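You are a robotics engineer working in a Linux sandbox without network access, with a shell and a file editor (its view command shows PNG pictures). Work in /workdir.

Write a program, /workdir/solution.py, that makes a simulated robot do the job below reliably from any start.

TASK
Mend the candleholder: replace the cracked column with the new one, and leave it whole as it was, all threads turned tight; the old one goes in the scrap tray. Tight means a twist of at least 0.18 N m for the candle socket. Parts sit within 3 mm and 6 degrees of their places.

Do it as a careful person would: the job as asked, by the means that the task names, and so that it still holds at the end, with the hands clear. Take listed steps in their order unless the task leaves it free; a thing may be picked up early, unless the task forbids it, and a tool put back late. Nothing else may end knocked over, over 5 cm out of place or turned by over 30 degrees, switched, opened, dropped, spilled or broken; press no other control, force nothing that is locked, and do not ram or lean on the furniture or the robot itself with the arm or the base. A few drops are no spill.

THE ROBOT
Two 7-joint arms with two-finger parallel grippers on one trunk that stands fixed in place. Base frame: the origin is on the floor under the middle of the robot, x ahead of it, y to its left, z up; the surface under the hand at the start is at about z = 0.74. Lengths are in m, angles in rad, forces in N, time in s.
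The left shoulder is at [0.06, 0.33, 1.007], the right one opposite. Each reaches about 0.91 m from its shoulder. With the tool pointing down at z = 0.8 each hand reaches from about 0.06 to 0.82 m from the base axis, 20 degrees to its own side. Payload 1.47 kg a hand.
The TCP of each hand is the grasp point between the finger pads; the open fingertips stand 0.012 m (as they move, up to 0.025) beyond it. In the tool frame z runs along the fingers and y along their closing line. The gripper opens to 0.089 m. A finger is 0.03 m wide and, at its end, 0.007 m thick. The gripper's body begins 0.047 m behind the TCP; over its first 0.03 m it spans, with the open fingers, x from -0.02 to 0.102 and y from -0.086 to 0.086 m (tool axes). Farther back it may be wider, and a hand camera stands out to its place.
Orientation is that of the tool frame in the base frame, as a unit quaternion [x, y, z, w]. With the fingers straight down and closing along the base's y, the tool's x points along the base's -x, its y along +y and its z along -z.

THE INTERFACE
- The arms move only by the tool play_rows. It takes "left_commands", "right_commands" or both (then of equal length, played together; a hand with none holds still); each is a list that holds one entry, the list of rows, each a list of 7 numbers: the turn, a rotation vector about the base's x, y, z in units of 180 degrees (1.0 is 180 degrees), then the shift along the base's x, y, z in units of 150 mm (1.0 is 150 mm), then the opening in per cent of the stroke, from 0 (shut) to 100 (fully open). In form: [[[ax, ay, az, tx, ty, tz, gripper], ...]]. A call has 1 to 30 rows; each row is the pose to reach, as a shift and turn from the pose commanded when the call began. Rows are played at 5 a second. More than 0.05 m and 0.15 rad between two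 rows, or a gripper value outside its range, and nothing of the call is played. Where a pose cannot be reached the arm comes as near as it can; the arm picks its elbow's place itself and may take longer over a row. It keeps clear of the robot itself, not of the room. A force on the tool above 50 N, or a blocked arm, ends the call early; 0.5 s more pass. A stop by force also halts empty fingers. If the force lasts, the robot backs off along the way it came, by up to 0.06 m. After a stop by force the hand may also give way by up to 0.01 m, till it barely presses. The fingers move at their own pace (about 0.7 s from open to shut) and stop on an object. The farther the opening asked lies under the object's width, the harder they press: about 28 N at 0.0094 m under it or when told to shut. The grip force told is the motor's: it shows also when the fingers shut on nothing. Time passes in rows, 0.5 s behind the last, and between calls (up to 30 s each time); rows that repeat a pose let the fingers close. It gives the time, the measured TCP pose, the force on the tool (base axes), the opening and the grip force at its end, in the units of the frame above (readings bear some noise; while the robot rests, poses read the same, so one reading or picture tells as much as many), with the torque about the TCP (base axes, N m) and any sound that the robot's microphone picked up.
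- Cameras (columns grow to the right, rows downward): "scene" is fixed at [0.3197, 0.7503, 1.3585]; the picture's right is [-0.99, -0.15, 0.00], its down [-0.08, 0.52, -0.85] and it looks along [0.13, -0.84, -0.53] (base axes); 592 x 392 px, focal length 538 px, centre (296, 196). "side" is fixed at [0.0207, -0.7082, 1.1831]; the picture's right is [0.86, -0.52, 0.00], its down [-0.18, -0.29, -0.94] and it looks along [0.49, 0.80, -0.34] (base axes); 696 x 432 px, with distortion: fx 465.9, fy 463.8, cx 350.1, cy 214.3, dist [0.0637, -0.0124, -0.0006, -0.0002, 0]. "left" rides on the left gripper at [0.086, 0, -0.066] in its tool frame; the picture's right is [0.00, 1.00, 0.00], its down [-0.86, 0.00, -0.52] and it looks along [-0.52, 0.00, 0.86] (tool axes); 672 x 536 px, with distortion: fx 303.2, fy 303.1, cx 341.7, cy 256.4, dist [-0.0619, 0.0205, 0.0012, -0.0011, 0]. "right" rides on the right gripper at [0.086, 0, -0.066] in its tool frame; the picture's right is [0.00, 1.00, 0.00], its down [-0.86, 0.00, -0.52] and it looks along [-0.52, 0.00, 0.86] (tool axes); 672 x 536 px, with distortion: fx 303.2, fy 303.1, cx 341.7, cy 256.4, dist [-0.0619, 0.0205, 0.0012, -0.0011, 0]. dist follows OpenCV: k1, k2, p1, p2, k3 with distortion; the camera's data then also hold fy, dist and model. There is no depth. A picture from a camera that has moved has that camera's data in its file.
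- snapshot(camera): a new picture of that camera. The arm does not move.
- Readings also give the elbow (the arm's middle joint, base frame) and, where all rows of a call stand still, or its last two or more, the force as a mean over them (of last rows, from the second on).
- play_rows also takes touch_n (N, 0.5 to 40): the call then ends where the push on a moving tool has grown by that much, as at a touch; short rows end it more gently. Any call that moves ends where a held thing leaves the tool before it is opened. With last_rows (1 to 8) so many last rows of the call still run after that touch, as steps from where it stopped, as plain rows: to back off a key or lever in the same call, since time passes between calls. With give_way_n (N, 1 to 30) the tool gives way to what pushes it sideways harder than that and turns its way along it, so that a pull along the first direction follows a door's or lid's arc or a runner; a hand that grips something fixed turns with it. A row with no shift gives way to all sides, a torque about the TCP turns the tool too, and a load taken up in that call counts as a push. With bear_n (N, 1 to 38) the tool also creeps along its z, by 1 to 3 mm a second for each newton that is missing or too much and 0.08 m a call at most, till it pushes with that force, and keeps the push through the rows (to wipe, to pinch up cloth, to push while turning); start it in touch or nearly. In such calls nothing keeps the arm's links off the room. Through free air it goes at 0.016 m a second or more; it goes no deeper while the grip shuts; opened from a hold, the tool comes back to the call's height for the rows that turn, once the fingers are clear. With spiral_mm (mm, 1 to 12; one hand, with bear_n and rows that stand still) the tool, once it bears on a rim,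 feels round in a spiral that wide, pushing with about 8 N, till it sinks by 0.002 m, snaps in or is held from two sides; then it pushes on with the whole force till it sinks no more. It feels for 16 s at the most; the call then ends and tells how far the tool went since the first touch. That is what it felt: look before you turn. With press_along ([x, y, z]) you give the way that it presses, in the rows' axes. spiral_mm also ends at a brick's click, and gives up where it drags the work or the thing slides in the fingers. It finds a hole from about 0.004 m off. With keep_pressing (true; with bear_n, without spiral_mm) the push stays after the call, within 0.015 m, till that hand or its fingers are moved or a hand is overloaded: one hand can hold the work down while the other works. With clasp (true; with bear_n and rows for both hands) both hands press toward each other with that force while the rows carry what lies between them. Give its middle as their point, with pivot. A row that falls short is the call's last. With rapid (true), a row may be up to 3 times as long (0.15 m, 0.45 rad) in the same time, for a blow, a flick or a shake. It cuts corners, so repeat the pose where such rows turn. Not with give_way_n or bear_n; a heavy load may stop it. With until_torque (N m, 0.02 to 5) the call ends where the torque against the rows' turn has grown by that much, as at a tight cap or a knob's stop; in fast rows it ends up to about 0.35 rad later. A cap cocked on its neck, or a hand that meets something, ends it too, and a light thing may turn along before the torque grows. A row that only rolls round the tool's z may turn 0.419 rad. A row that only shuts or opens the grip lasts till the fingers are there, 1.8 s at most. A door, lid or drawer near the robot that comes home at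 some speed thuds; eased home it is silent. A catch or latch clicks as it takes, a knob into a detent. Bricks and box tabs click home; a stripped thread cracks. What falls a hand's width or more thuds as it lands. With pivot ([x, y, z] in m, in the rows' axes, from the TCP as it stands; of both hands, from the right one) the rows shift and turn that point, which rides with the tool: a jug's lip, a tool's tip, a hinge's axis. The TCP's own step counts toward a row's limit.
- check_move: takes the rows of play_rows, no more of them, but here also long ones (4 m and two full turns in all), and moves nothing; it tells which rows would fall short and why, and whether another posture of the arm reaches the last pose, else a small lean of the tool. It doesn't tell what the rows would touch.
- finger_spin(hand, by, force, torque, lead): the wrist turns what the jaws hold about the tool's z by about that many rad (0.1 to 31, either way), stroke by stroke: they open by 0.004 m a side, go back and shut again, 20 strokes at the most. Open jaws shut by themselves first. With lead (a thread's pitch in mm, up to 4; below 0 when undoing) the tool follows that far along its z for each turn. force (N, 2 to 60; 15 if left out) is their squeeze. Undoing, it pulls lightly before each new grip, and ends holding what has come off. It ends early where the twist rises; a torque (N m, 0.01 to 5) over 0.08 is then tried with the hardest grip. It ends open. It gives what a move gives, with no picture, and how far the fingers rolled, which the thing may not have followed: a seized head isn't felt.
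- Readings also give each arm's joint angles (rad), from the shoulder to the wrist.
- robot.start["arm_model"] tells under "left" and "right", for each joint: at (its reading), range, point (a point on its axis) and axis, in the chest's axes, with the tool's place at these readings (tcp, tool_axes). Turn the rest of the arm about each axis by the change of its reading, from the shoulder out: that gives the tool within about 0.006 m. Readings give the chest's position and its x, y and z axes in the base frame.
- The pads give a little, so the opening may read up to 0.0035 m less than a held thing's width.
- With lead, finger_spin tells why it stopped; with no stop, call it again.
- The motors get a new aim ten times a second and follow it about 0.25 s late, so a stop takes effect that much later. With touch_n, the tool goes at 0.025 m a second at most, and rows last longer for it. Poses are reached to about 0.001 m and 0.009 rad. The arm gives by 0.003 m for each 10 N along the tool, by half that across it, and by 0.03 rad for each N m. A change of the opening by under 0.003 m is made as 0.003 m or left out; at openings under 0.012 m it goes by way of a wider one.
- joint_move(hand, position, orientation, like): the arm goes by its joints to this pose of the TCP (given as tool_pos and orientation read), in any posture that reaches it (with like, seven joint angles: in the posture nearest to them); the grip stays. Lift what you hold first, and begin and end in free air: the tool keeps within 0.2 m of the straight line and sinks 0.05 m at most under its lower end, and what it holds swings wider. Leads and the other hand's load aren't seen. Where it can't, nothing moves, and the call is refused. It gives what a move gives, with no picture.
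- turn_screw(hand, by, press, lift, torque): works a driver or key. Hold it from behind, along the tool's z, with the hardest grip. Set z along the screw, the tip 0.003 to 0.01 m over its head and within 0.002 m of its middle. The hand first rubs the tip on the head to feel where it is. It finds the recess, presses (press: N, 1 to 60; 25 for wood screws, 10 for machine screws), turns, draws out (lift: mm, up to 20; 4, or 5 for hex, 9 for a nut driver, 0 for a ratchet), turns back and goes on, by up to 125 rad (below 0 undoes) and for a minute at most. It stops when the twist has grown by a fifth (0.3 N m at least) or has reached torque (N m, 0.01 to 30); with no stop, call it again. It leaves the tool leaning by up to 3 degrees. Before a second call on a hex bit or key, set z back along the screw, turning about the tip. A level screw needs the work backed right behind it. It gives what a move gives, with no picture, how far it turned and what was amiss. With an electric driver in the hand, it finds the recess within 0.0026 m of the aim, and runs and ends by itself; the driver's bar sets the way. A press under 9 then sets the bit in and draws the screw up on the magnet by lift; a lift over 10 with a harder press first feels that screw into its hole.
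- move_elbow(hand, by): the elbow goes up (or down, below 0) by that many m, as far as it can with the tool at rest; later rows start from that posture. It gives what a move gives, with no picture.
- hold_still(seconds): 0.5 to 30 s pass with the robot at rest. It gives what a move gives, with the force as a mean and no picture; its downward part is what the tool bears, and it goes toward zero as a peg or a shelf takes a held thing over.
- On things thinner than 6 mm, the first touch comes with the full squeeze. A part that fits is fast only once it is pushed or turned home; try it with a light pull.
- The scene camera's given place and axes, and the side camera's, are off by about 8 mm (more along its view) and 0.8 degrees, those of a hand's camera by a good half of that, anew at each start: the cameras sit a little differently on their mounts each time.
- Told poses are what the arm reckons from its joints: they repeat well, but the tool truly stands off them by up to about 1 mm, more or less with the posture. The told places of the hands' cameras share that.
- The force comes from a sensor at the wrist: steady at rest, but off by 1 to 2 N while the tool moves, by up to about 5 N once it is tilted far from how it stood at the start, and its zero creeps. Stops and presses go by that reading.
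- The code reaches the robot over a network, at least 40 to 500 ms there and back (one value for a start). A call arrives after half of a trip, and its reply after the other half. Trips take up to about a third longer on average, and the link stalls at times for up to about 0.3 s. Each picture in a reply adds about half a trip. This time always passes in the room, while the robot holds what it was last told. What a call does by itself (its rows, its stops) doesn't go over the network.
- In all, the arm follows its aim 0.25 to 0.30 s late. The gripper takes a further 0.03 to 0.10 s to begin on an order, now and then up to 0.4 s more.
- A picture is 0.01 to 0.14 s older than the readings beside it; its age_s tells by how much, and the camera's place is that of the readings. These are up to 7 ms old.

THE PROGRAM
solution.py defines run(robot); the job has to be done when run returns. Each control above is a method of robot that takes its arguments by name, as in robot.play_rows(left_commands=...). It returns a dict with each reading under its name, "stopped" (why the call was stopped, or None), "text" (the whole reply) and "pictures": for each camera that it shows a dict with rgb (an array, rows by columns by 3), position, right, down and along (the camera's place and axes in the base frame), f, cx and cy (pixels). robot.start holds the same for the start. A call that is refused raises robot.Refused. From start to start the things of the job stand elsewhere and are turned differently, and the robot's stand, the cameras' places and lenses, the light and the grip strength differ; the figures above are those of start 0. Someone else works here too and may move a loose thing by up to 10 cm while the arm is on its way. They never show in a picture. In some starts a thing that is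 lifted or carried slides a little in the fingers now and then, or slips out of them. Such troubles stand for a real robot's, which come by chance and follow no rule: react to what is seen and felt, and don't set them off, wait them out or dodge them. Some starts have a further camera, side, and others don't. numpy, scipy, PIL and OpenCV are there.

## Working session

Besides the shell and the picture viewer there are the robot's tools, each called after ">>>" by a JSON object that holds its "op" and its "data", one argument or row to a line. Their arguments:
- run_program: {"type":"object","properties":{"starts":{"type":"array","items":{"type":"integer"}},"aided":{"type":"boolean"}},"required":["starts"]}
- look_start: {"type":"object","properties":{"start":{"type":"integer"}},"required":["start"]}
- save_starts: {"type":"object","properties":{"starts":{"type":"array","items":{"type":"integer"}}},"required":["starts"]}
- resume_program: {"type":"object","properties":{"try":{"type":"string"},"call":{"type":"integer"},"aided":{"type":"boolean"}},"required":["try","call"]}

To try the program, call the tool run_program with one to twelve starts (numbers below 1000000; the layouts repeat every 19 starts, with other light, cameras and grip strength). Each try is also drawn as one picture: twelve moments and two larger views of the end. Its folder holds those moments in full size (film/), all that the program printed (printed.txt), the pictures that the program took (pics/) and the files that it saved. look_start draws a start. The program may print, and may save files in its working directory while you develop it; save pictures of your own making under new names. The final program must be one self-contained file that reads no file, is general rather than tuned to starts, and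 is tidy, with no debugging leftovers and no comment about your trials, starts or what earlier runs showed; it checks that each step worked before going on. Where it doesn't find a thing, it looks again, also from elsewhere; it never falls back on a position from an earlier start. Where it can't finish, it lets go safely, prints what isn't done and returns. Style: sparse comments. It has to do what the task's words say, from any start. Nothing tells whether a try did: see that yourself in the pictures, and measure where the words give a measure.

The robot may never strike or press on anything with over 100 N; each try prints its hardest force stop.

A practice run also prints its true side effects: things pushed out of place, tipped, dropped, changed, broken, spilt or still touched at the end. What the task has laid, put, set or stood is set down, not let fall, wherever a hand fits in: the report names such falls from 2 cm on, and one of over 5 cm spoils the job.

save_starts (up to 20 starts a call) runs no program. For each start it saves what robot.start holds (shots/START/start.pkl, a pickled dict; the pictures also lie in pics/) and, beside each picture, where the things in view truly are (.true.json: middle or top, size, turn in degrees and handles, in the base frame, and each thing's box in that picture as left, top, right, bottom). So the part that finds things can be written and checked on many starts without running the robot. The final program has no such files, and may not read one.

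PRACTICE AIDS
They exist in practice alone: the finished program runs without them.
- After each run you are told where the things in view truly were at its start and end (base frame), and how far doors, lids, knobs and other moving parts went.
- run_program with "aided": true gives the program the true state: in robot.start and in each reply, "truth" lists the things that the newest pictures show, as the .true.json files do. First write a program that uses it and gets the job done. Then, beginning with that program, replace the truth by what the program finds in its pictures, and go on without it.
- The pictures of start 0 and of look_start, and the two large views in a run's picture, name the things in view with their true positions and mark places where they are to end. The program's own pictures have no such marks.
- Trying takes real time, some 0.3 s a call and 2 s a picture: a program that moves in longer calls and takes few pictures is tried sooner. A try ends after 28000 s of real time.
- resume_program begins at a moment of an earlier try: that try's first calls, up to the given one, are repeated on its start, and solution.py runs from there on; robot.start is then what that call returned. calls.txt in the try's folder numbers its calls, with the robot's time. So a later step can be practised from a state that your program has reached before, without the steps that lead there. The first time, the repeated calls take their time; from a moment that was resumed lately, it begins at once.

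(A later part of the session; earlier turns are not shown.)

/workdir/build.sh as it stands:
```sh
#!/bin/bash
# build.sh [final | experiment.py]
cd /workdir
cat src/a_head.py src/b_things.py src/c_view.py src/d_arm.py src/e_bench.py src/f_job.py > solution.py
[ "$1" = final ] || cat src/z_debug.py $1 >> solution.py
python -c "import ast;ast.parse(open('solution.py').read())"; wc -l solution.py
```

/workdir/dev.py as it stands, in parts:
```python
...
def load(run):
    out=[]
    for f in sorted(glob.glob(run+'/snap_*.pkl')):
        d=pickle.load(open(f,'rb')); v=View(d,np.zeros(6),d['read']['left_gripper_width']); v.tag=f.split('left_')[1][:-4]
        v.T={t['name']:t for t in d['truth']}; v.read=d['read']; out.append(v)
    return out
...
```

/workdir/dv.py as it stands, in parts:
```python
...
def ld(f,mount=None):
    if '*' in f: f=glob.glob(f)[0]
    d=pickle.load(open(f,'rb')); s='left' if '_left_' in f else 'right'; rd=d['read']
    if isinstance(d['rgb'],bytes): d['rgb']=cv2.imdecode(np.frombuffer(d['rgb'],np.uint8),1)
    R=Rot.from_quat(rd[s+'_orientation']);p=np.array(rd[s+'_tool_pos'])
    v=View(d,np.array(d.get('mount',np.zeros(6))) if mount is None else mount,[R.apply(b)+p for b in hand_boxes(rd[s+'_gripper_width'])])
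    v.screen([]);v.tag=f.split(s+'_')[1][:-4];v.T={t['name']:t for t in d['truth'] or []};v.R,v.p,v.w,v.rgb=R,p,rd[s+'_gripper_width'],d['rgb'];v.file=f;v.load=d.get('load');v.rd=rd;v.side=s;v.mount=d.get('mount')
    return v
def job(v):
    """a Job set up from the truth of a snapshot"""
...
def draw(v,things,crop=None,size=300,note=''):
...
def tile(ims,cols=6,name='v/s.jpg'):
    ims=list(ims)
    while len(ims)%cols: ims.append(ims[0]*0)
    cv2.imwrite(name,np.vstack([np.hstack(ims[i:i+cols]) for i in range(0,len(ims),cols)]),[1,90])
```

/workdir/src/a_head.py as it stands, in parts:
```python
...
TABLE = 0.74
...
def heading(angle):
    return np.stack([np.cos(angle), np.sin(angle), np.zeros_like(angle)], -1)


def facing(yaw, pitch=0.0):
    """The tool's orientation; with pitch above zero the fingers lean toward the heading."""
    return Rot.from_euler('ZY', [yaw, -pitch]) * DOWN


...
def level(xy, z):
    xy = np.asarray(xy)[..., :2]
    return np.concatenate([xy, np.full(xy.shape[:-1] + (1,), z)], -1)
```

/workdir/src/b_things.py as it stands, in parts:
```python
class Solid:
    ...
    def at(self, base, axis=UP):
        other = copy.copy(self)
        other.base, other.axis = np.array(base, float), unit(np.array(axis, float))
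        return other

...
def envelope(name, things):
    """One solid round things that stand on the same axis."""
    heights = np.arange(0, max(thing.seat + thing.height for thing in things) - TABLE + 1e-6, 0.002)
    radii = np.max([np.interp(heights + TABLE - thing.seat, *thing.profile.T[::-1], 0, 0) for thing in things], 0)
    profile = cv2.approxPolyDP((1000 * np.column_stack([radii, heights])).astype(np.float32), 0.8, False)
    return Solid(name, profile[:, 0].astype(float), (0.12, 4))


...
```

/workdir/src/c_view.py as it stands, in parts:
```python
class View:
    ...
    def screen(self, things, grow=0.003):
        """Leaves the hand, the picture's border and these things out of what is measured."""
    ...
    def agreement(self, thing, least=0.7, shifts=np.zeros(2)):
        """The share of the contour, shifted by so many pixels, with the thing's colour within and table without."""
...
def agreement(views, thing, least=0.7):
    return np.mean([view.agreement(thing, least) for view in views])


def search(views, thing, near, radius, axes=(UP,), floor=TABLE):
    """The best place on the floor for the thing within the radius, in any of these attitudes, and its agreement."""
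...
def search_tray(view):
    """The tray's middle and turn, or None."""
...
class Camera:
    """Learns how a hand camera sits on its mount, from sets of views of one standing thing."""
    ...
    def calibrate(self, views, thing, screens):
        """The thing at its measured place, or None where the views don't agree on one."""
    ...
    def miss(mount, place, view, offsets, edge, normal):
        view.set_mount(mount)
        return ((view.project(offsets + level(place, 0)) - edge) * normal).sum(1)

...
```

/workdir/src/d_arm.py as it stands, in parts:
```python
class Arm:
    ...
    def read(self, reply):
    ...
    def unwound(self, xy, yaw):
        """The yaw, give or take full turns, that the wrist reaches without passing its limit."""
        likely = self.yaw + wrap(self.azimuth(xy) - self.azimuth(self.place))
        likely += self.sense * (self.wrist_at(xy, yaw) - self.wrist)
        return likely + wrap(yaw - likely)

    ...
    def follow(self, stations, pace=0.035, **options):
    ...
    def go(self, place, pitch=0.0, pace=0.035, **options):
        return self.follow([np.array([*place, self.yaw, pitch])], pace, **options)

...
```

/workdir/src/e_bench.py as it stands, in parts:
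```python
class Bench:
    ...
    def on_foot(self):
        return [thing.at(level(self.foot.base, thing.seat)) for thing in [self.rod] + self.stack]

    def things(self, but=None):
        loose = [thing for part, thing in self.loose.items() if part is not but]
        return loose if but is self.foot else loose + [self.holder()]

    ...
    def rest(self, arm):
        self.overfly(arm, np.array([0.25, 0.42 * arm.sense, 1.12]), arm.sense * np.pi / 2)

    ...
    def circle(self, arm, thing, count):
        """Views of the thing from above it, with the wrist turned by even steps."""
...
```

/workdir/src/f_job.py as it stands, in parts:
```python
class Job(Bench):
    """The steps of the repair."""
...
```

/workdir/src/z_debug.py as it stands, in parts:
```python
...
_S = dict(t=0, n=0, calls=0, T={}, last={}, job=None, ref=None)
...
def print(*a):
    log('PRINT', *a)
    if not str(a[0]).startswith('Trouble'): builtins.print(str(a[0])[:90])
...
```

```bash
cd /workdir; for d in runs/018_*; do echo "== $d"; grep -E 'SEATED|DROP|PRINT|ident|found|REFUSED|Error|POSTURE' $d/log.txt | sed -e "s/'//g" -e 's/  */ /g' -e 's/array//g' -e 's/PRINT Trouble with the//' | awk '{k=$0; sub(/^[0-9]+ [0-9.]+ /,"",k); k=substr(k,1,28); if (c[k]++<2) print}' | cut -c1-150 | head -22; done
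```

```text
== runs/018_start23
163 304.1 DROP new column hand [0.378, 0.146, 0.897] off foot 0.001 -> [0.375, 0.147, 0.803] tilt 0 off foot 0.003 w 0.0
163 304.1  new column: it is not in the fingers.
170 317.1 found new column on seat
181 341.7 DROP new column hand [0.377, 0.147, 0.865] off foot 0.000 -> [0.376, 0.146, 0.803] tilt 0 off foot 0.002 w 0.008
181 341.7  new column: it is not in the fingers.
188 355.0 found new column on seat
300 542.8 PRINT The candle socket took a twist of 0.41 N m.
316 565.1 DROP candle hand [0.421, 0.187, 0.965] off foot 0.056 -> [0.397, 0.511, 0.751] tilt 91 off foot 0.363 w 0.0
316 565.1  candle: it is not in the fingers.
327 583.4 ident candle True (([0.4 , 0.52, 0.75]), ([-0.99, -0.16, -0.02]), ([2.2, 1.7, 0.1])) true tilt 91 71
327 583.4 found candle loose
350 626.0 ident candle True (([0.48, 0.62, 0.75]), ([ 0.15, 0.99, -0.02]), ([-0.7, 1.3, 0.1])) true tilt 91 77
371 661.6 ident candle True (([0.48, 0.62, 0.75]), ([-0.81, -0.59, -0.02]), ([-1. , 1.4, 0.1])) true tilt 91 83
405 726.1  candle: it is not in the fingers.
416 748.8 ident candle True (([0.49, 0.63, 0.75]), ([-0.56, -0.83, -0.02]), ([1. , 3.8, 0.1])) true tilt 91 95
416 748.8 found candle loose
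425 768.1 DROP candle hand [0.482, 0.631, 0.801] off foot 0.493 -> [0.484, 0.631, 0.751] tilt 91 off foot 0.494 w 0.0
591 1078.8 PRINT Stopped: too many mishaps with the candle. Not done: fit the candle; fit the chimney
== runs/018_start32
112 201.6 DROP candle socket hand [0.432, 0.158, 0.918] off foot 0.001 -> [0.432, 0.151, 0.867] tilt 24 off foot 0.006 w 0.0
112 201.6  candle socket: it is not in the fingers.
118 209.2 SEATED candle socket (([0.43, 0.15, 0.87]), np.float64(22.072135970981247)) 2 24
118 209.2 found candle socket on seat
123 219.2 SEATED candle socket (([0.43, 0.15, 0.87]), np.float64(21.996982831955535)) 2 26
135 236.3  candle socket: it did not come off cleanly.
141 245.6 found candle socket on seat
259 445.5 DROP new column hand [0.509, 0.209, 0.92] off foot 0.094 -> [0.405, 0.374, 0.764] tilt 105 off foot 0.218 w 0.0
259 445.5  new column: it is not in the fingers.
270 470.2 ident new column True (([0.4 , 0.37, 0.77]), ([-0.18, -0.95, -0.24]), ([-1. , -0. , 1.6])) true tilt 105 56
270 470.2 found new column loose
279 488.1  new column: it is not where it was.
291 518.8 ident new column True (([0.4 , 0.37, 0.77]), ([-0.18, -0.95, -0.24]), ([-1. , -0.1, 1.6])) true tilt 105 62
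291 518.8 found new column loose
300 537.6  new column: it is not where it was.
417 816.2 PRINT Stopped: too many mishaps with the new column. Not done: fit the new column; fit the gallery; fit the candle socket; fit the candle; f
== runs/018_start33
44 95.9 DROP candle hand [0.365, 0.159, 0.937] off foot 0.076 -> [0.387, 0.169, 0.751] tilt 91 off foot 0.097 w 0.0
44 95.9  candle: it is not in the fingers.
55 113.7 ident candle True (([0.39, 0.17, 0.75]), ([ 0.77, 0.64, -0.02]), ([-0. , -0.2, 0.1])) true tilt 91 15
55 113.7 found candle loose
76 155.5 ident candle True (([0.48, 0.48, 0.75]), ([-0.83, -0.56, -0.02]), ([-0.1, 0.2, 0.1])) true tilt 91 21
88 181.6 DROP candle hand [0.48, 0.479, 0.826] off foot 0.415 -> [0.479, 0.476, 0.751] tilt 91 off foot 0.411 w 0.0
88 181.6  candle: it is not in the fingers.
99 201.3 ident candle True (([0.48, 0.48, 0.75]), ([ 0.41, 0.91, -0.02]), ([1. , 2.3, 0.1])) true tilt 91 27
99 201.3 found candle loose
128 262.4 DROP candle hand [0.493, 0.483, 0.833] off foot 0.423 -> [0.543, 0.496, 0.751] tilt 91 off foot 0.457 w 0.0
140 286.7 ident candle True (([0.54, 0.5 , 0.75]), ([-0.95, -0.3 , -0.02]), ([1.9, 0.9, 0.1])) true tilt 91 38
191 381.8 DROP candle hand [0.48, 0.48, 0.826] off foot 0.415 -> [0.48, 0.479, 0.751] tilt 91 off foot 0.414 w 0.0
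215 429.3 DROP candle hand [0.48, 0.48, 0.794] off foot 0.416 -> [0.479, 0.479, 0.751] tilt 91 off foot 0.414 w 0.0
267 532.1 PRINT Stopped: too many mishaps with the candle. Not done: take off the candle; take off the candle socket; take off the gallery; put the cr
== runs/018_start35
24 63.1 DROP chimney hand [0.497, 0.254, 1.061] off foot 0.019 -> [0.513, 0.244, 0.902] tilt 0 off foot 0.000 w 0.0
24 63.1  chimney: it is not in the fingers.
31 76.8 found chimney on seat
160 325.1 DROP cracked column hand [0.513, 0.244, 0.89] off foot 0.000 -> [0.513, 0.244, 0.803] tilt 0 off foot 0.000 w 0.0
160 325.1  cracked column: it is not in the fingers.
167 339.1 found cracked column on seat
199 409.1 DROP new column hand [0.513, 0.244, 0.949] off foot 0.000 -> [0.65, 0.084, 0.765] tilt 105 off foot 0.211 w 0.0
199 409.1  new column: it is not in the fingers.
206 422.7 SEATED new column None 2 46
219 473.8 ident new column True (([0.65, 0.08, 0.77]), ([-0.88, -0.4 , -0.24]), ([-0.8, 0.1, 0.6])) true tilt 105 52
219 473.8 found new column loose
222 480.9  new column: it is not where it was.
237 540.8 ident new column True (([0.65, 0.08, 0.77]), ([-0.88, -0.4 , -0.24]), ([-0.7, 0.2, 0.6])) true tilt 105 59
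237 540.8 found new column loose
240 547.6  new column: it is not where it was.
345 942.0 PRINT Stopped: too many mishaps with the new column. Not done: fit the new column; fit the gallery; fit the candle socket; fit the candle; f
== runs/018_start36
24 54.6 DROP chimney hand [0.465, 0.194, 0.956] off foot 0.001 -> [0.465, 0.195, 0.902] tilt 0 off foot 0.001 w 0.0474
27 58.3  chimney: it did not come off cleanly.
34 71.2 found chimney on seat
65 133.8 DROP candle hand [0.45, 0.181, 0.965] off foot 0.019 -> [0.465, 0.195, 0.889] tilt 0 off foot 0.001 w 0.0
65 133.8  candle: it is not in the fingers.
72 146.7 found candle on seat
84 169.7 DROP candle hand [0.465, 0.194, 0.921] off foot 0.000 -> [0.465, 0.195, 0.889] tilt 1 off foot 0.001 w 0.0211
87 173.3  candle: it did not come off cleanly.
94 186.2 found candle on seat
105 209.2 DROP candle hand [0.464, 0.194, 0.936] off foot 0.001 -> [0.464, 0.195, 0.889] tilt 0 off foot 0.001 w 0.0205
185 353.5 DROP gallery hand [0.405, -0.013, 0.805] off foot 0.215 -> [0.42, 0.017, 0.748] tilt 0 off foot 0.182 w 0.0
185 353.5  gallery: it is not in the fingers.
196 371.3 ident gallery True (([0.42, 0.02, 0.75]), ([0., 0., 1.]), ([ 0.9, -0.7, 0.5])) true tilt 0 45
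196 371.3 found gallery loose
244 461.1  new column: it has slid in the fingers.
351 653.9 PRINT The candle socket took a twist of 0.35 N m.
398 742.8  chimney: it does not go home.
425 805.8  chimney: it does not go home.
507 975.1 PRINT The candleholder is mended.
== runs/018_start37
32 81.1 PRINT Stopped: the candleholder, the new column and the tray were not all made out. Not done: take off the chimney; take off the candle; take 
== runs/018_start38
130 237.0 DROP gallery hand [0.472, 0.162, 0.898] off foot 0.058 -> [0.579, 0.133, 0.748] tilt 180 off foot 0.168 w 0.0
130 237.0  gallery: it is not in the fingers.
141 253.7 ident gallery True (([0.58, 0.13, 0.75]), ([ 0., 0., -1.]), ([ 0.2, -1.1, 0.5])) true tilt 180 30
141 253.7 found gallery loose
162 288.8 ident gallery True (([0.46, 0.62, 0.75]), ([ 0., 0., -1.]), ([ 0.8, -0.1, 0.5])) true tilt 180 36
170 312.5 POSTURE [0.2499, 0.1012, 0.9909] [1.047, 1.569, -1.255, 2.573, 3.061, 0.901, -1.489] [fetch, stand_up, set_down, go, _dropping]
171 314.1 POSTURE [0.2481, 0.0999, 0.9922] [1.054, 1.566, -1.258, 2.581, 3.058, 0.901, -1.487] [fetch, stand_up, set_down, go, _dropping]
172 315.4 POSTURE [0.2449, 0.0991, 0.977] [1.065, 1.614, -1.241, 2.573, 3.056, 0.899, -1.436] [fetch, stand_up, set_down, shift, _dropping]
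172 315.4  gallery: it did not touch down.
173 322.3 POSTURE [0.206, 0.071, 1.0041] [1.218, 1.656, -2.011, 2.234, 1.784, 2.054, -1.693] [park, carry, travel, _dropping]
173 322.3 DROP gallery hand [0.541, 0.286, 0.92] off foot 0.156 -> [0.424, 0.49, 0.748] tilt 180 off foot 0.303 w 0.0
173 322.3  gallery: it is not in the fingers.
174 323.8 POSTURE [0.2209, 0.0831, 1.046] [1.141, 1.538, -2.168, 2.1, 1.656, 2.145, -1.669] [find, go, _dropping]
175 325.4 POSTURE [0.2209, 0.0831, 1.046] [1.141, 1.538, -2.168, 2.1, 1.656, 2.143, -1.669] [find, jaws, _dropping]
178 334.8 POSTURE [0.2461, 0.098, 0.9917] [1.054, 1.7, -2.019, 2.206, 1.403, 2.011, -0.157] [find, identify, circle, travel, _dropping]
179 338.4 POSTURE [0.2581, 0.1111, 0.9701] [1.014, 1.73, -1.74, 2.372, 1.559, 1.803, 1.171] [find, identify, circle, travel, _dropping]
181 340.0 POSTURE [0.2569, 0.11, 0.97] [1.018, 1.728, -1.74, 2.374, 1.557, 1.799, -0.003] [find, identify, circle, roll_to, roll, _dropping]
183 342.1 POSTURE [0.257, 0.109, 0.975] [1.021, 1.707, -1.733, 2.377, 1.553, 1.782, -2.103] [find, identify, circle, roll_to, roll, _dropping]
184 342.1 ident gallery True (([0.42, 0.49, 0.75]), ([ 0., 0., -1.]), ([ 0.5, -0.4, 0.5])) true tilt 180 41
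184 342.1 found gallery loose
185 345.5 POSTURE [0.257, 0.109, 0.975] [1.021, 1.709, -1.733, 2.377, 1.553, 1.78, -2.098] [fetch, stand_up, pick, sight_part, jaws, _dropping]
186 348.1 POSTURE [0.255, 0.1081, 0.975] [1.026, 1.71, -1.735, 2.375, 1.552, 1.785, -2.911] [fetch, stand_up, pick, sight_part, travel, _dropping]
== runs/018_start40
245 426.4 PRINT The candle socket took a twist of 0.34 N m.
295 510.6 PRINT The candleholder is mended.
```

```bash
cd /workdir; f(){ awk -v a=$2 -v b=$3 '$1>=a && $1<=b' runs/$1/log.txt | sed -e "s/'//g" -e 's/  */ /g' -e 's/\[fetch, take_off, /[/' -e 's/, _dropping//' | cut -c1-${4:-170}; }; f 018_start36 384 398; f 018_start36 415 425;  f 018_start36 236 244; cat > t29.py <<'E'
exec(open('dv.py').read())
ims=[]
for f in sorted(glob.glob('runs/018_start37/snap*'))[:5]:
    v=ld(f); J=Job(types.SimpleNamespace(start=v.rd)); h=envelope('c',[J.foot,J.rod]+J.stack)
    a,s=search([v],h,(.45,.1),.6); b,t=search([v],J.new,(.45,.1),.6)
    print(v.tag,search_tray(v),a and a.base,s,b and b.base,t)
    ims.append(draw(v,[x for x in(a,b) if x],crop=1,size=560)[55:505])
tile(ims,3)
E
python t29.py
```

```text
387 703.9 HELD glass chimney [-1. 0.2 43.2] tilt 0 w 0.0509 z 0.8722 [fetch, pick, shift]
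388 703.9 insp chimney True [ -0.36 0.23 101.19] lean 0.0 err [-0. -0.6 1. ] 87
389 707.7 SLID glass chimney [-1. 0.2 46.4] tilt 0 w 0.0496 z 1.0614 [assemble, travel]
390 707.7 foot True [469.27 194.34] [ 0.3 -0.7 -46. ]
391 710.8 . {touch_n: 5} False [0.469, 0.194, 1.0193] F [0.0, -0.2, -1.3] Tz -0.02 w 0.0496 j7 -1.26 footyaw -72.0 [assemble, go]
395 718.9 . {touch_n: 7} True [0.4696, 0.1941, 0.9486] F [-0.1, 0.0, -0.1] Tz -0.02 w 0.0496 j7 -1.264 footyaw -72.0 [assemble, push_home, shift]
396 736.2 TEXT [the left tool went since the first touch: [-0.0004, 0.0001, 0.0007]] [assemble, push_home]
396 736.2 . {bear_n: 8, spiral_mm: 4} False [0.4693, 0.194, 0.9493] F [-1.3, 1.3, 8.0] Tz -0.07 w 0.0493 j7 -1.251 footyaw -73.0 [assemble, push_home]
397 737.5 . {touch_n: 7} True [0.469, 0.1941, 0.9493] F [0.6, 0.6, 0.4] Tz -0.01 w 0.0493 j7 -1.26 footyaw -73.0 [assemble, push_home, shift]
398 742.8 . {touch_n: 6} False [0.4683, 0.1933, 1.0613] F [0.2, -0.1, -1.0] Tz -0.02 w 0.0493 j7 -1.26 footyaw -73.0 [assemble, draw_off, shift]
398 742.8 PRINT Trouble with the chimney: it does not go home.
418 773.7 . {touch_n: 5} False [0.4677, 0.1959, 1.0205] F [0.1, -0.1, -1.1] Tz -0.01 w 0.0493 j7 -1.262 footyaw -73.0 [assemble, go]
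422 781.9 . {touch_n: 7} True [0.4689, 0.1961, 0.9475] F [0.3, -0.8, -0.3] Tz -0.01 w 0.0493 j7 -1.26 footyaw -73.0 [assemble, push_home, shift]
423 799.2 TEXT [the left tool went since the first touch: [0.0001, -0.0003, 0.0006]] [assemble, push_home]
423 799.2 . {bear_n: 8, spiral_mm: 4} False [0.469, 0.1958, 0.948] F [0.2, 0.4, 6.2] Tz -0.04 w 0.0486 j7 -1.234 footyaw -73.0 [assemble, push_home]
424 800.5 . {touch_n: 7} True [0.4681, 0.1954, 0.948] F [0.1, 0.2, 0.2] Tz -0.01 w 0.0486 j7 -1.239 footyaw -73.0 [assemble, push_home, shift]
425 805.8 . {touch_n: 6} False [0.4676, 0.195, 1.0609] F [0.1, -0.2, -1.3] Tz -0.02 w 0.0486 j7 -1.25 footyaw -73.0 [assemble, draw_off, shift]
425 805.8 PRINT Trouble with the chimney: it does not go home.
237 453.9 . {touch_n: 5} False [0.5743, 0.1224, 0.7815] F [0.3, 0.2, -0.5] Tz -0.01 w 0.0848 j7 -1.787 footyaw -74.0 [fetch, pick, reach_down, go]
243 461.1 HELD new column [-0.1 0.5 7.2] tilt 0 w 0.0531 z 0.8122 [fetch, pick, shift]
244 461.1 insp new column False [ 0.55 -0.13 42.1 ] lean -0.1 err [-0.1 0.3 0.1] 57
244 461.1 PRINT Trouble with the new column: it has slid in the fingers.
survey-look_outs (array([ 0.45, -0.14]), np.float64(1.2)) [0.62 0.16 0.74] 1.0 [0.38 0.03 0.74] 0.9824745710505995
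survey-look_outs (array([ 0.45, -0.13]), np.float64(1.2)) [0.42 0.02 0.74] 0.21422301398383248 [0.37 0.04 0.74] 0.9560271369086372
survey-circle (array([ 0.46, -0.11]), np.float64(1.2)) [0.62 0.16 0.74] 0.8855158764383068 [0.37 0.03 0.74] 0.929336223196476
survey-circle None [0.62 0.16 0.74] 0.7916625305846497 [0.37 0.03 0.74] 0.8267033353764961
survey-circle None [0.62 0.16 0.74] 0.8150878386064009 [ 0.76 -0.04  0.74] 0.36567005581325956
```

View /workdir/v/s.jpg

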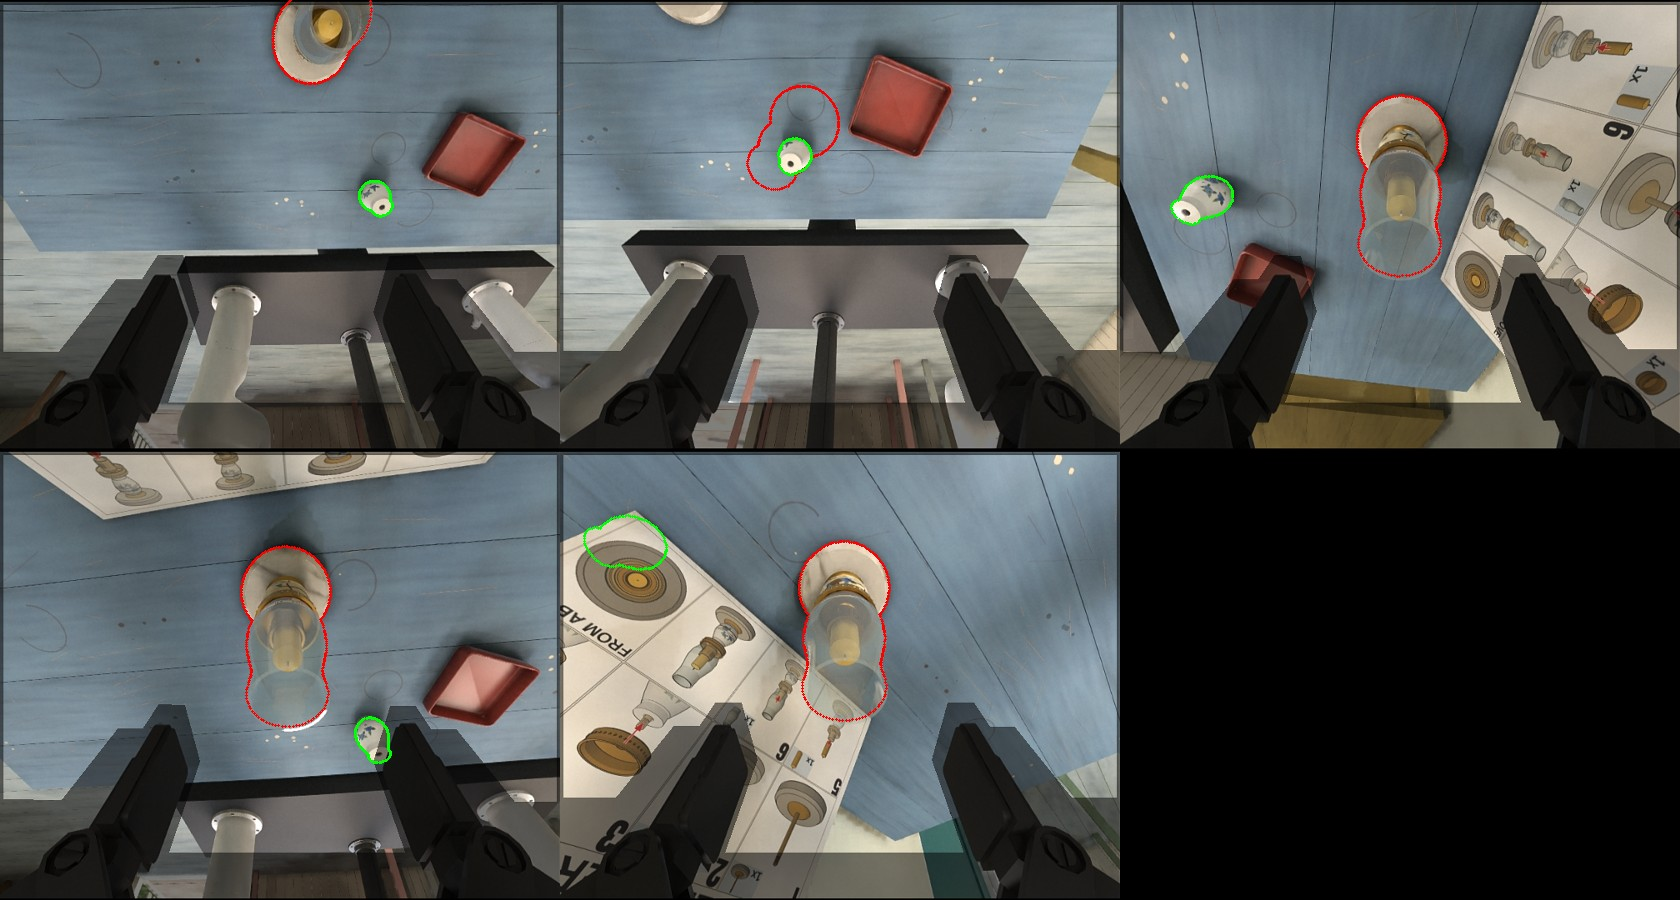

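```bash
cd /workdir; cat > t30.py <<'E'
exec(open('dv.py').read())
vs=[ld(f) for f in sorted(glob.glob('runs/018_start37/snap*'))[:5]]
J=Job(types.SimpleNamespace(start=vs[0].rd)); h=envelope('c',[J.foot,J.rod]+J.stack); J.foot.base=search(vs[:1],h,(.45,.1),.6)[0].base
m=Camera.misses
def mm(s,x,sets): mm.last=(x,sets); return m(s,x,sets)
Camera.misses=mm
C=Camera(); print(C.calibrate(vs,J.foot,J.on_foot())); x,sets=mm.last; print(x*1e3,[(vs.index(k[0]),len(k[1]),round(np.median(np.abs(C.miss(x[:6],x[-2:],*k))),2)) for k in sets[-1]])
ims=[draw(v,[J.foot.at(level(x[-2:],TABLE))],size=400) for v in vs[:2]]
v=ld('runs/018_start36/snap_057*');J=job(v);v.screen(J.things());print(v.agreement(J.arm.held,.25)); ims.append(draw(v,[J.arm.held],size=400))
for f in ['runs/018_start32/snap_057*','runs/018_start32/snap_058*','runs/018_start35/snap_053*']:
    v=ld(f); print(v.tag,v.p); ims.append(draw(v,[],crop=1,size=400))
tile(ims,3)
E
python t30.py; f(){ awk -v a=$2 -v b=$3 '$1>=a && $1<=b' runs/$1/log.txt | sed -e "s/'//g" -e 's/  */ /g' -e 's/\[fetch, take_off, /[/' -e 's/, _dropping//' | cut -c1-${4:-170}; }; f 018_start32 271 280; f 018_start35 220 223
```

```text
None
[  4.17  -1.     2.53  -0.85 -12.46   6.12 618.9  159.75] [(0, 102, np.float64(0.14)), (1, 53, np.float64(1.35)), (2, 118, np.float64(0.16)), (3, 118, np.float64(0.18)), (4, 116, np.float64(0.16))]
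0.40593258784367486
pick-sight_part [0.41 0.38 0.84]
stand_up-pick [0.41 0.38 0.78]
pick-sight_part [0.66 0.09 0.84]
277 486.5 . {touch_n: 5} True [0.4053, 0.3818, 0.7778] F [-0.1, 0.3, 0.5] Tz 0.0 w 0.0795 j7 0.358 footyaw -133.0 [fetch, stand_up, pick, reach_down, go]
279 488.1 PRINT Trouble with the new column: it is not where it was.
222 480.9 PRINT Trouble with the new column: it is not where it was.
```

View /workdir/v/s.jpg

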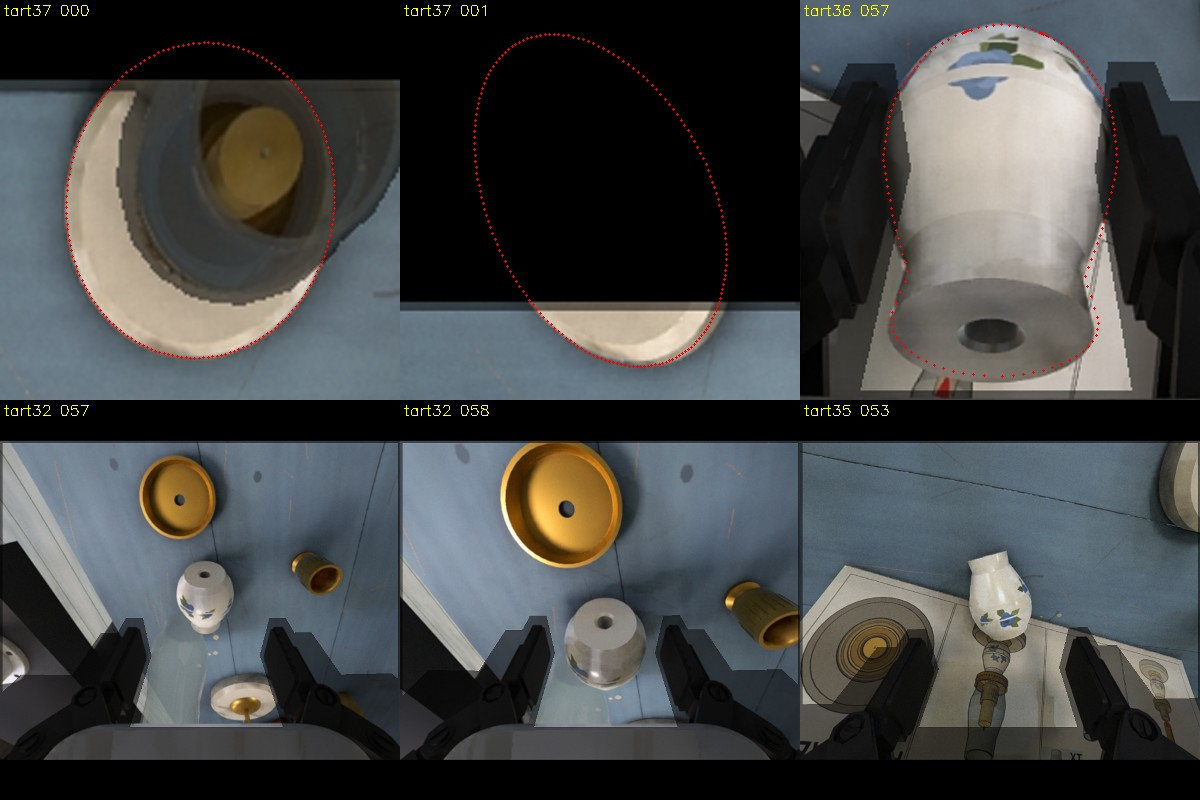

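```bash
cd /workdir; ls shots | head -3; python - <<'E'
import pickle,glob,numpy as np
d=pickle.load(open(glob.glob('shots/*/start.pkl')[0],'rb'))
m=d['arm_model']['left']
print(m.keys() if isinstance(m,dict) else type(m))
print(m)
E
f(){ awk -v a=$2 -v b=$3 '$1>=a && $1<=b' runs/$1/log.txt | sed -e "s/'//g" -e 's/  */ /g' -e 's/\[fetch, take_off, /[/' -e 's/, _dropping//' | cut -c1-${4:-170}; }; f 018_start38 163 172 220; f 016_start31 312 324; grep -E 'ident|DROP|PRINT|found' runs/018_start38/log.txt | tail -n +6 | sed -e 's/array//g' -e 's/  */ /g'| cut -c1-130
```

```text
0
1
10
dict_keys(['at', 'range', 'point', 'axis', 'slides', 'tcp', 'tool_axes'])
{'at': [1.23255, -0.56601, -0.48381, 1.89019, -0.25517, 1.75737, -2.37382], 'range': [[-3.05433, 3.05433], [-2.02458, 2.05949], [-3.05433, 3.05433], [-0.05236, 3.15905], [-3.05433, 3.05433], [-1.65806, 3.10669], [-3.05433, 3.05433]], 'point': [[0.06, 0.33, 0.0], [0.06, 0.33, 0.0], [0.0079, 0.4782, 0.2473], [0.0439, 0.4493, 0.2722], [0.29, 0.2397, 0.4095], [0.29, 0.2397, 0.4095], [0.3447, 0.1869, 0.3125]], 'axis': [[0.0, 0.0, -1.0], [0.9434, 0.3318, 0.0], [0.1779, -0.5058, -0.8441], [0.7048, 0.6641, -0.2495], [-0.7079, 0.6815, -0.1856], [0.6938, 0.7202, -0.0016], [0.001, 0.0012, 1.0]], 'slides': [False, False, False, False, False, False, False], 'tcp': [0.3445, 0.1867, 0.1627], 'tool_axes': [[-1.0, -0.001, 0.001], [-0.001, 1.0, -0.0012], [-0.001, -0.0012, -1.0]]}
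167 303.4 . {touch_n: 4} False [0.4736, 0.6317, 0.7674] F [0.2, 0.1, -0.3] Tz 0.0 w 0.0848 j7 -0.471 footyaw -66.0 [fetch, stand_up, go]
169 307.7 HELD brass gallery [-0.9 -0.9 22.2] tilt 180 w 0.0591 z 0.8285 [fetch, stand_up, go]
170 312.5 SLID brass gallery [-1. -0.4 22.9] tilt 80 w 0.0591 z 0.8283 [fetch, stand_up, set_down, go]
170 312.5 POSTURE [0.2499, 0.1012, 0.9909] [1.047, 1.569, -1.255, 2.573, 3.061, 0.901, -1.489] [fetch, stand_up, set_down, go]
171 314.1 TEXT [left hand out of reach, approached as far as the arm can: row 1 (row 1: joint 5 at its end (1 is at the shoulder); short by 0.019 m and 0.017 rad)] [fetch, stand_up, set_down, go]
171 314.1 POSTURE [0.2481, 0.0999, 0.9922] [1.054, 1.566, -1.258, 2.581, 3.058, 0.901, -1.487] [fetch, stand_up, set_down, go]
172 315.4 TEXT [left hand out of reach, approached as far as the arm can: row 3 (row 3: joint 5 at its end (1 is at the shoulder); short by 0.005 m and 0.0 rad)] [fetch, stand_up, set_down, shift]
172 315.4 . {touch_n: 3} False [0.4727, 0.6306, 0.8233] F [-0.6, -0.4, 0.6] Tz 0.01 w 0.0591 j7 -1.436 footyaw -66.0 [fetch, stand_up, set_down, shift]
172 315.4 POSTURE [0.2449, 0.0991, 0.977] [1.065, 1.614, -1.241, 2.573, 3.056, 0.899, -1.436] [fetch, stand_up, set_down, shift]
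172 315.4 PRINT Trouble with the gallery: it did not touch down.
316 596.8 . {touch_n: 4} False [0.5178, 0.497, 0.7695] F [0.0, -1.4, 1.8] Tz -0.13 w 0.0887 j7 -0.016 footyaw -95.0 [fetch, stand_up, go]
318 602.5 HELD glass chimney [-34.8 -0.5 20.9] tilt 97 w 0.0503 z 0.8987 [fetch, stand_up, go]
319 606.6 SLID glass chimney [-34.5 -1.1 22.1] tilt 0 w 0.0503 z 0.8995 [fetch, stand_up, set_down, go]
320 610.7 . {touch_n: 3} True [0.5182, 0.496, 0.8405] F [-0.8, 2.3, -0.3] Tz -0.38 w 0.0503 j7 0.375 footyaw -95.0 [fetch, stand_up, set_down, shift]
172 315.4 PRINT Trouble with the gallery: it did not touch down.
173 322.3 DROP gallery hand [0.541, 0.286, 0.92] off foot 0.156 -> [0.424, 0.49, 0.748] tilt 180 off foot 0.303 w 0.0
173 322.3 PRINT Trouble with the gallery: it is not in the fingers.
178 334.8 POSTURE [0.2461, 0.098, 0.9917] [1.054, 1.7, -2.019, 2.206, 1.403, 2.011, -0.157] ['find', 'identify', 'circle', 'travel
179 338.4 POSTURE [0.2581, 0.1111, 0.9701] [1.014, 1.73, -1.74, 2.372, 1.559, 1.803, 1.171] ['find', 'identify', 'circle', 'travel
181 340.0 POSTURE [0.2569, 0.11, 0.97] [1.018, 1.728, -1.74, 2.374, 1.557, 1.799, -0.003] ['find', 'identify', 'circle', 'roll_to'
183 342.1 POSTURE [0.257, 0.109, 0.975] [1.021, 1.707, -1.733, 2.377, 1.553, 1.782, -2.103] ['find', 'identify', 'circle', 'roll_t
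184 342.1 ident gallery True (([0.42, 0.49, 0.75]), ([ 0., 0., -1.]), ([ 0.5, -0.4, 0.5])) true tilt 180 41
184 342.1 found gallery loose
198 370.0 POSTURE [0.337, 0.222, 0.9971] [0.546, 1.632, -1.71, 2.0, 1.569, 1.723, 1.283] ['fetch', 'stand_up', 'leave', 'identify'
200 371.7 POSTURE [0.3371, 0.223, 0.9921] [0.545, 1.648, -1.719, 2.002, 1.58, 1.738, -0.007] ['fetch', 'stand_up', 'leave', 'ident
202 373.8 POSTURE [0.337, 0.2229, 0.9902] [0.545, 1.655, -1.723, 2.002, 1.585, 1.745, -2.1] ['fetch', 'stand_up', 'leave', 'identi
203 373.8 ident gallery True (([0.47, 0.62, 0.75]), ([ 0., 0., -1.]), ([ 1.1, -0.5, 0.5])) true tilt 180 47
210 394.6 DROP gallery hand [0.475, 0.632, 0.82] off foot 0.448 -> [0.464, 0.625, 0.749] tilt 180 off foot 0.440 w 0.0
210 394.6 PRINT Trouble with the gallery: it is not in the fingers.
215 409.8 POSTURE [0.344, 0.245, 1.029] [0.457, 1.557, -1.93, 1.88, 1.442, 1.911, -0.387] ['find', 'identify', 'circle', 'travel',
216 413.7 POSTURE [0.337, 0.2268, 0.9732] [0.531, 1.723, -1.765, 1.995, 1.627, 1.81, 1.283] ['find', 'identify', 'circle', 'travel
218 415.4 POSTURE [0.3369, 0.2241, 0.983] [0.541, 1.681, -1.738, 1.998, 1.602, 1.766, -0.01] ['find', 'identify', 'circle', 'roll_
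220 417.5 POSTURE [0.3369, 0.2259, 0.976] [0.532, 1.71, -1.756, 2.0, 1.628, 1.798, -2.101] ['find', 'identify', 'circle', 'roll_to
221 417.5 ident gallery True (([0.47, 0.62, 0.75]), ([ 0., 0., -1.]), ([ 1.6, -1.3, -0.5])) true tilt 180 52
221 417.5 found gallery loose
229 441.1 PRINT Trouble with the gallery: it is not in the fingers.
241 466.3 ident gallery True (([0.45, 0.63, 0.75]), ([ 0., 0., -1.]), ([-12.1, 2. , -0.5])) true tilt 180 57
241 466.3 found gallery loose
262 512.0 ident gallery True (([0.44, 0.61, 0.75]), ([0., 0., 1.]), ([ 0.6, -1. , 0.5])) true tilt 0 62
274 531.4 DROP gallery hand [0.452, 0.571, 0.794] off foot 0.384 -> [0.448, 0.603, 0.748] tilt 0 off foot 0.417 w 0.0
274 531.4 PRINT Trouble with the gallery: it is not in the fingers.
285 550.8 ident gallery True (([0.45, 0.6 , 0.75]), ([0., 0., 1.]), ([ 0.6, -0.3, 0.5])) true tilt 0 68
285 550.8 found gallery loose
339 650.6 DROP new column hand [0.42, 0.188, 0.92] off foot 0.001 -> [0.419, 0.188, 0.803] tilt 0 off foot 0.002 w 0.0
339 650.6 PRINT Trouble with the new column: it is not in the fingers.
346 663.5 found new column on seat
458 855.2 PRINT The candle socket took a twist of 0.37 N m.
501 915.2 PRINT The candleholder is mended.
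```

```bash
cd /workdir; cat > t31.py <<'E'
import cv2,json,numpy as np
ims=[]
for cam,tcp in (('side',[0.3839,-0.0758,1.0729]),('scene',[0.3839,-0.0758,1.0729]),('scene',[0.3506,0.3021,1.1432])):
    im=cv2.imread(f'start0/pics/000_{cam}.png'); d=json.load(open(f'start0/pics/000_{cam}.json'))
    A=np.array([d['right'],d['down'],d['along']]); pr=lambda p:(lambda c:c[:2]/c[2]*d['f']+[d['cx'],d['cy']])(A@(np.array(p)-d['position']))
    c=pr(np.array(tcp)+[0,0,.1]); s=600/(np.linalg.norm(pr(np.array(tcp)+[0,0,.2])-pr(tcp))*1.7)
    im=cv2.warpAffine(im,np.array([[s,0,300-s*c[0]],[0,s,300-s*c[1]]]),(600,600),flags=cv2.INTER_CUBIC)
    for z in (0,.047,.077,.12,.16):
        for x in (-.1,-.05,0,.02,.05):
            p=(pr(np.array(tcp)+[x,0,z])-c)*s+300; cv2.circle(im,tuple(int(a) for a in p),2,(0,0,255) if x else (0,255,0),-1)
    ims.append(im)
cv2.imwrite('v/s.jpg',np.hstack(ims))
E
python t31.py; cat > x4.py <<'E'
def experiment(robot):
    J = Job(robot); a = J.left; J.rest(J.right)
    for r, az in (0.36, 0.55), (0.46, 0.45), (0.56, 0.5):
        spot = level(a.shoulder + r * heading(az)[:2], 0.80)
        for j7 in (-2.4, -1.9, -1.4, -0.8, 0.8, 1.4, 1.9, 2.4):
            out = []
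            for pitch in (0.55, -1.25):
                if pitch < 0 and r > .5 and abs(j7) > 2: continue
                a.go(level(a.place, 0.9)); a.follow([np.array([*level(spot, .9), a.unwound(spot, az + j7 + np.pi), 0])])
                a.go(level(spot, .9), pitch); a.go(spot, pitch, touch_n=10)
                L = _S['last']; out.append('%.0fmm j5 %.1f j6 %.1f j7 %.1f el %.2f' % (np.linalg.norm(a.place - spot) * 1e3, *L['left_joint angles'][4:], L['left_elbow'][2]))
                a.go(level(spot, .9), pitch); a.go(level(spot, .9)); L = _S['last']; out.append('back j5 %.1f el %.2f |' % (L['left_joint angles'][4], L['left_elbow'][2]))
                if L['left_elbow'][2] < 1.15:
                    try: a.read(robot.joint_move(hand='left', position=level(spot, 1.0).tolist(), orientation=facing(az + np.pi).as_quat().tolist(), like=[-az, 0, 0, 2.2, 0, 1, 0]))
                    except robot.Refused as e: out.append('refused')
                    out.append('fixed %.2f' % _S['last']['left_elbow'][2])
            builtins.print(r, j7, *out)
E
./build.sh x4.py
```

```text
1295 solution.py
```

View /workdir/v/s.jpg

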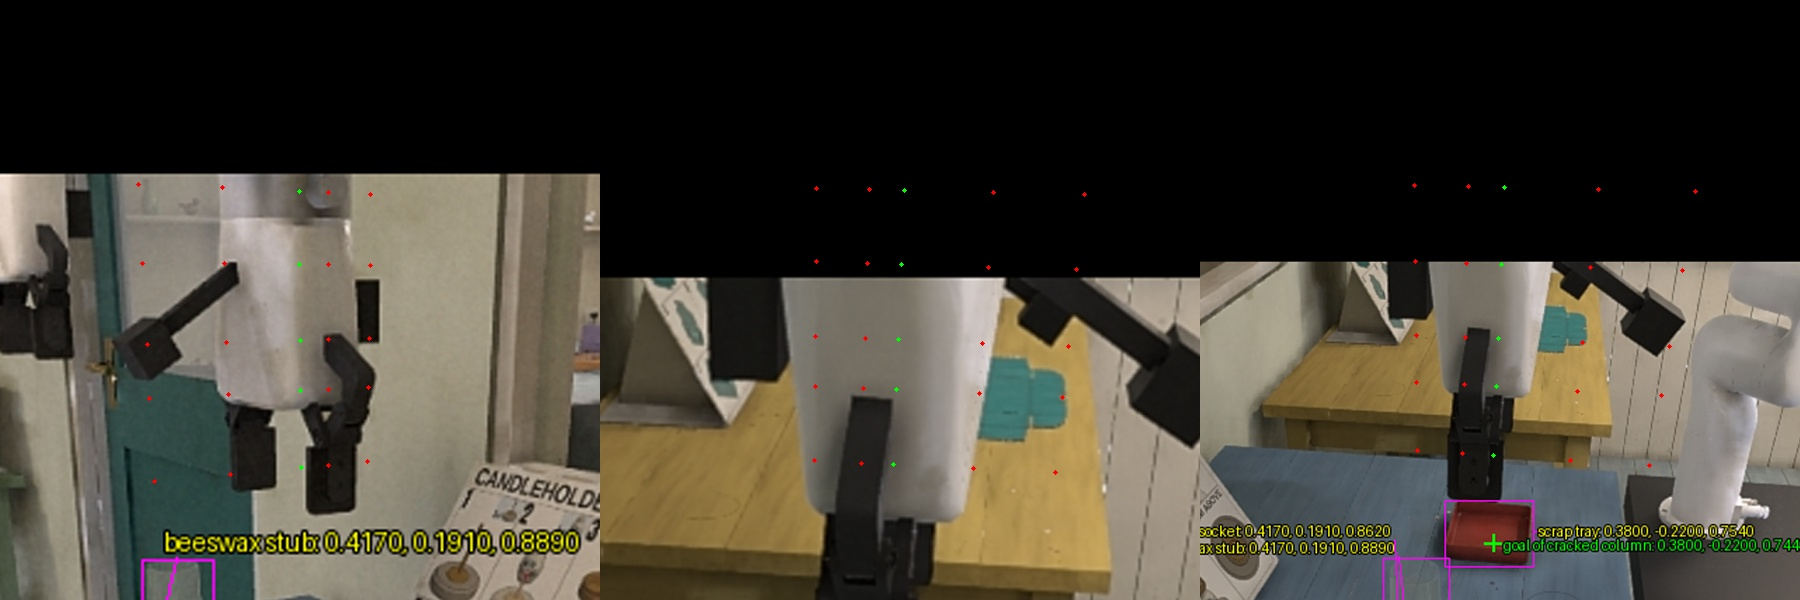

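>>> {"op": "run_program", "data": {
  "starts": [20],
  "aided": true
}}

```text
start 20: the program ran to its end; ended at 681 s after 279 calls; force stops 0; side effects: none; picture: runs/019_start20/film.png
truly, at the start (base frame, m): marble foot middle [0.326, 0.03, 0.796], turned -56.0 degrees; new column middle [0.317, -0.222, 0.775], turned -170.0 degrees; brass gallery middle [0.326, 0.03, 0.846], turned -56.0 degrees; beeswax stub middle [0.326, 0.03, 0.889], turned -56.0 degrees; glass chimney middle [0.326, 0.03, 0.902], turned -56.0 degrees; candle socket middle [0.326, 0.03, 0.862], turned -56.0 degrees; cracked column middle [0.326, 0.03, 0.803], turned -56.0 degrees; lamp scrap top [0.504, -0.07, 0.744], turned -18.0 degrees; scrap tray middle [0.504, -0.07, 0.754], turned -18.0 degrees
truly, at the end (base frame, m): marble foot middle [0.326, 0.03, 0.796], turned -56.0 degrees; new column middle [0.317, -0.222, 0.775], turned -170.0 degrees; brass gallery middle [0.326, 0.03, 0.846], turned -56.0 degrees; beeswax stub middle [0.326, 0.03, 0.889], turned -56.0 degrees; glass chimney middle [0.326, 0.03, 0.902], turned -56.0 degrees; candle socket middle [0.326, 0.03, 0.862], turned -56.0 degrees; cracked column middle [0.326, 0.03, 0.803], turned -56.0 degrees; lamp scrap top [0.504, -0.07, 0.744], turned -18.0 degrees
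 back j5 -0.2 el 1.30 |
0.36 -0.8 1mm j5 -0.2 j6 1.1 j7 -0.5 el 1.27 back j5 -0.2 el 1.30 | 0mm j5 -0.1 j6 0.1 j7 -2.0 el 1.05 back j5 -0.2 el 1.30 |
0.36 0.8 1mm j5 0.5 j6 1.2 j7 0.3 el 1.27 back j5 -0.1 el 1.30 | 1mm j5 -1.8 j6 1.4 j7 3.0 el 1.27 back j5 -0.1 el 1.30 |
0.36 1.4 1mm j5 0.7 j6 1.0 j7 0.6 el 1.29 back j5 -0.1 el 1.30 | 1mm j5 -1.1 j6 1.5 j7 2.9 el 1.24 back j5 -0.1 el 1.30 |
0.36 1.9 1mm j5 1.0 j6 0.7 j7 0.9 el 1.30 back j5 -0.0 el 1.30 | 0mm j5 -0.8 j6 1.7 j7 2.9 el 1.21 back j5 -0.0 el 1.30 |
0.36 2.4 1mm j5 1.3 j6 0.3 j7 1.0 el 1.30 back j5 0.0 el 1.30 | 0mm j5 -0.5 j6 1.9 j7 2.9 el 1.16 back j5 -0.0 el 1.30 |
0.46 -2.4 1mm j5 -1.3 j6 0.4 j7 -1.2 el 1.29 back j5 0.0 el 1.30 | 0mm j5 0.6 j6 2.1 j7 -2.7 el 1.07 back j5 0.0 el 1.30 |
0.46 -1.9 1mm j5 -0.9 j6 0.7 j7 -1.0 el 1.28 back j5 0.0 el 1.30 | 1mm j5 0.9 j6 1.8 j7 -2.7 el 1.15 back j5 0.0 el 1.30 |
0.46 -1.4 1mm j5 -0.5 j6 1.0 j7 -0.8 el 1.26 back j5 0.0 el 1.30 | 1mm j5 1.3 j6 1.6 j7 -2.7 el 1.21 back j5 0.0 el 1.30 |
0.46 -0.8 0mm j5 -0.2 j6 1.2 j7 -0.6 el 1.23 back j5 0.0 el 1.30 | 1mm j5 1.9 j6 1.4 j7 -2.8 el 1.25 back j5 0.0 el 1.30 |
0.46 0.8 1mm j5 0.5 j6 1.3 j7 0.4 el 1.23 back j5 0.0 el 1.30 | 1mm j5 -1.8 j6 1.1 j7 2.9 el 1.26 back j5 0.0 el 1.30 |
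0.46 1.4 1mm j5 0.8 j6 1.1 j7 0.7 el 1.26 back j5 0.0 el 1.30 | 1mm j5 -1.0 j6 1.3 j7 2.6 el 1.21 back j5 0.0 el 1.30 |
0.46 1.9 0mm j5 1.0 j6 0.8 j7 0.9 el 1.27 back j5 0.0 el 1.30 | 1mm j5 -0.6 j6 1.6 j7 2.5 el 1.15 back j5 0.0 el 1.30 |
0.46 2.4 1mm j5 1.4 j6 0.5 j7 1.1 el 1.28 back j5 0.0 el 1.30 | 1mm j5 -0.2 j6 2.0 j7 2.5 el 1.06 back j5 0.0 el 1.30 |
0.56 -2.4 0mm j5 -0.9 j6 0.3 j7 -1.5 el 1.25 back j5 0.0 el 1.26 |
0.56 -1.9 1mm j5 -0.7 j6 0.7 j7 -1.2 el 1.24 back j5 0.0 el 1.26 | 0mm j5 0.8 j6 1.9 j7 -2.4 el 1.05 back j5 0.0 el 1.26 |
0.56 -1.4 0mm j5 -0.4 j6 1.1 j7 -1.0 el 1.21 back j5 0.1 el 1.26 | 0mm j5 1.2 j6 1.4 j7 -2.5 el 1.16 back j5 0.1 el 1.26 |
0.56 -0.8 0mm j5 -0.1 j6 1.4 j7 -0.7 el 1.15 back j5 0.1 el 1.26 | 0mm j5 1.9 j6 1.1 j7 -2.7 el 1.23 back j5 0.1 el 1.26 |
0.56 0.8 1mm j5 0.5 j6 1.5 j7 0.4 el 1.15 back j5 0.2 el 1.26 | 1mm j5 -1.4 j6 0.4 j7 2.8 el 1.14 back j5 0.2 el 1.26 |
0.56 1.4 1mm j5 0.8 j6 1.2 j7 0.8 el 1.20 back j5 0.3 el 1.26 | 1mm j5 -0.5 j6 1.0 j7 2.2 el 1.11 back j5 0.3 el 1.26 |
0.56 1.9 1mm j5 1.0 j6 0.9 j7 1.0 el 1.23 back j5 0.3 el 1.25 | 1mm j5 -0.3 j6 1.7 j7 2.1 el 1.03 back j5 0.3 el 1.25 |
0.56 2.4 0mm j5 1.3 j6 0.6 j7 1.3 el 1.25 back j5 0.3 el 1.25 |
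t 681.0 calls 279 pics 0 cpu 1
```

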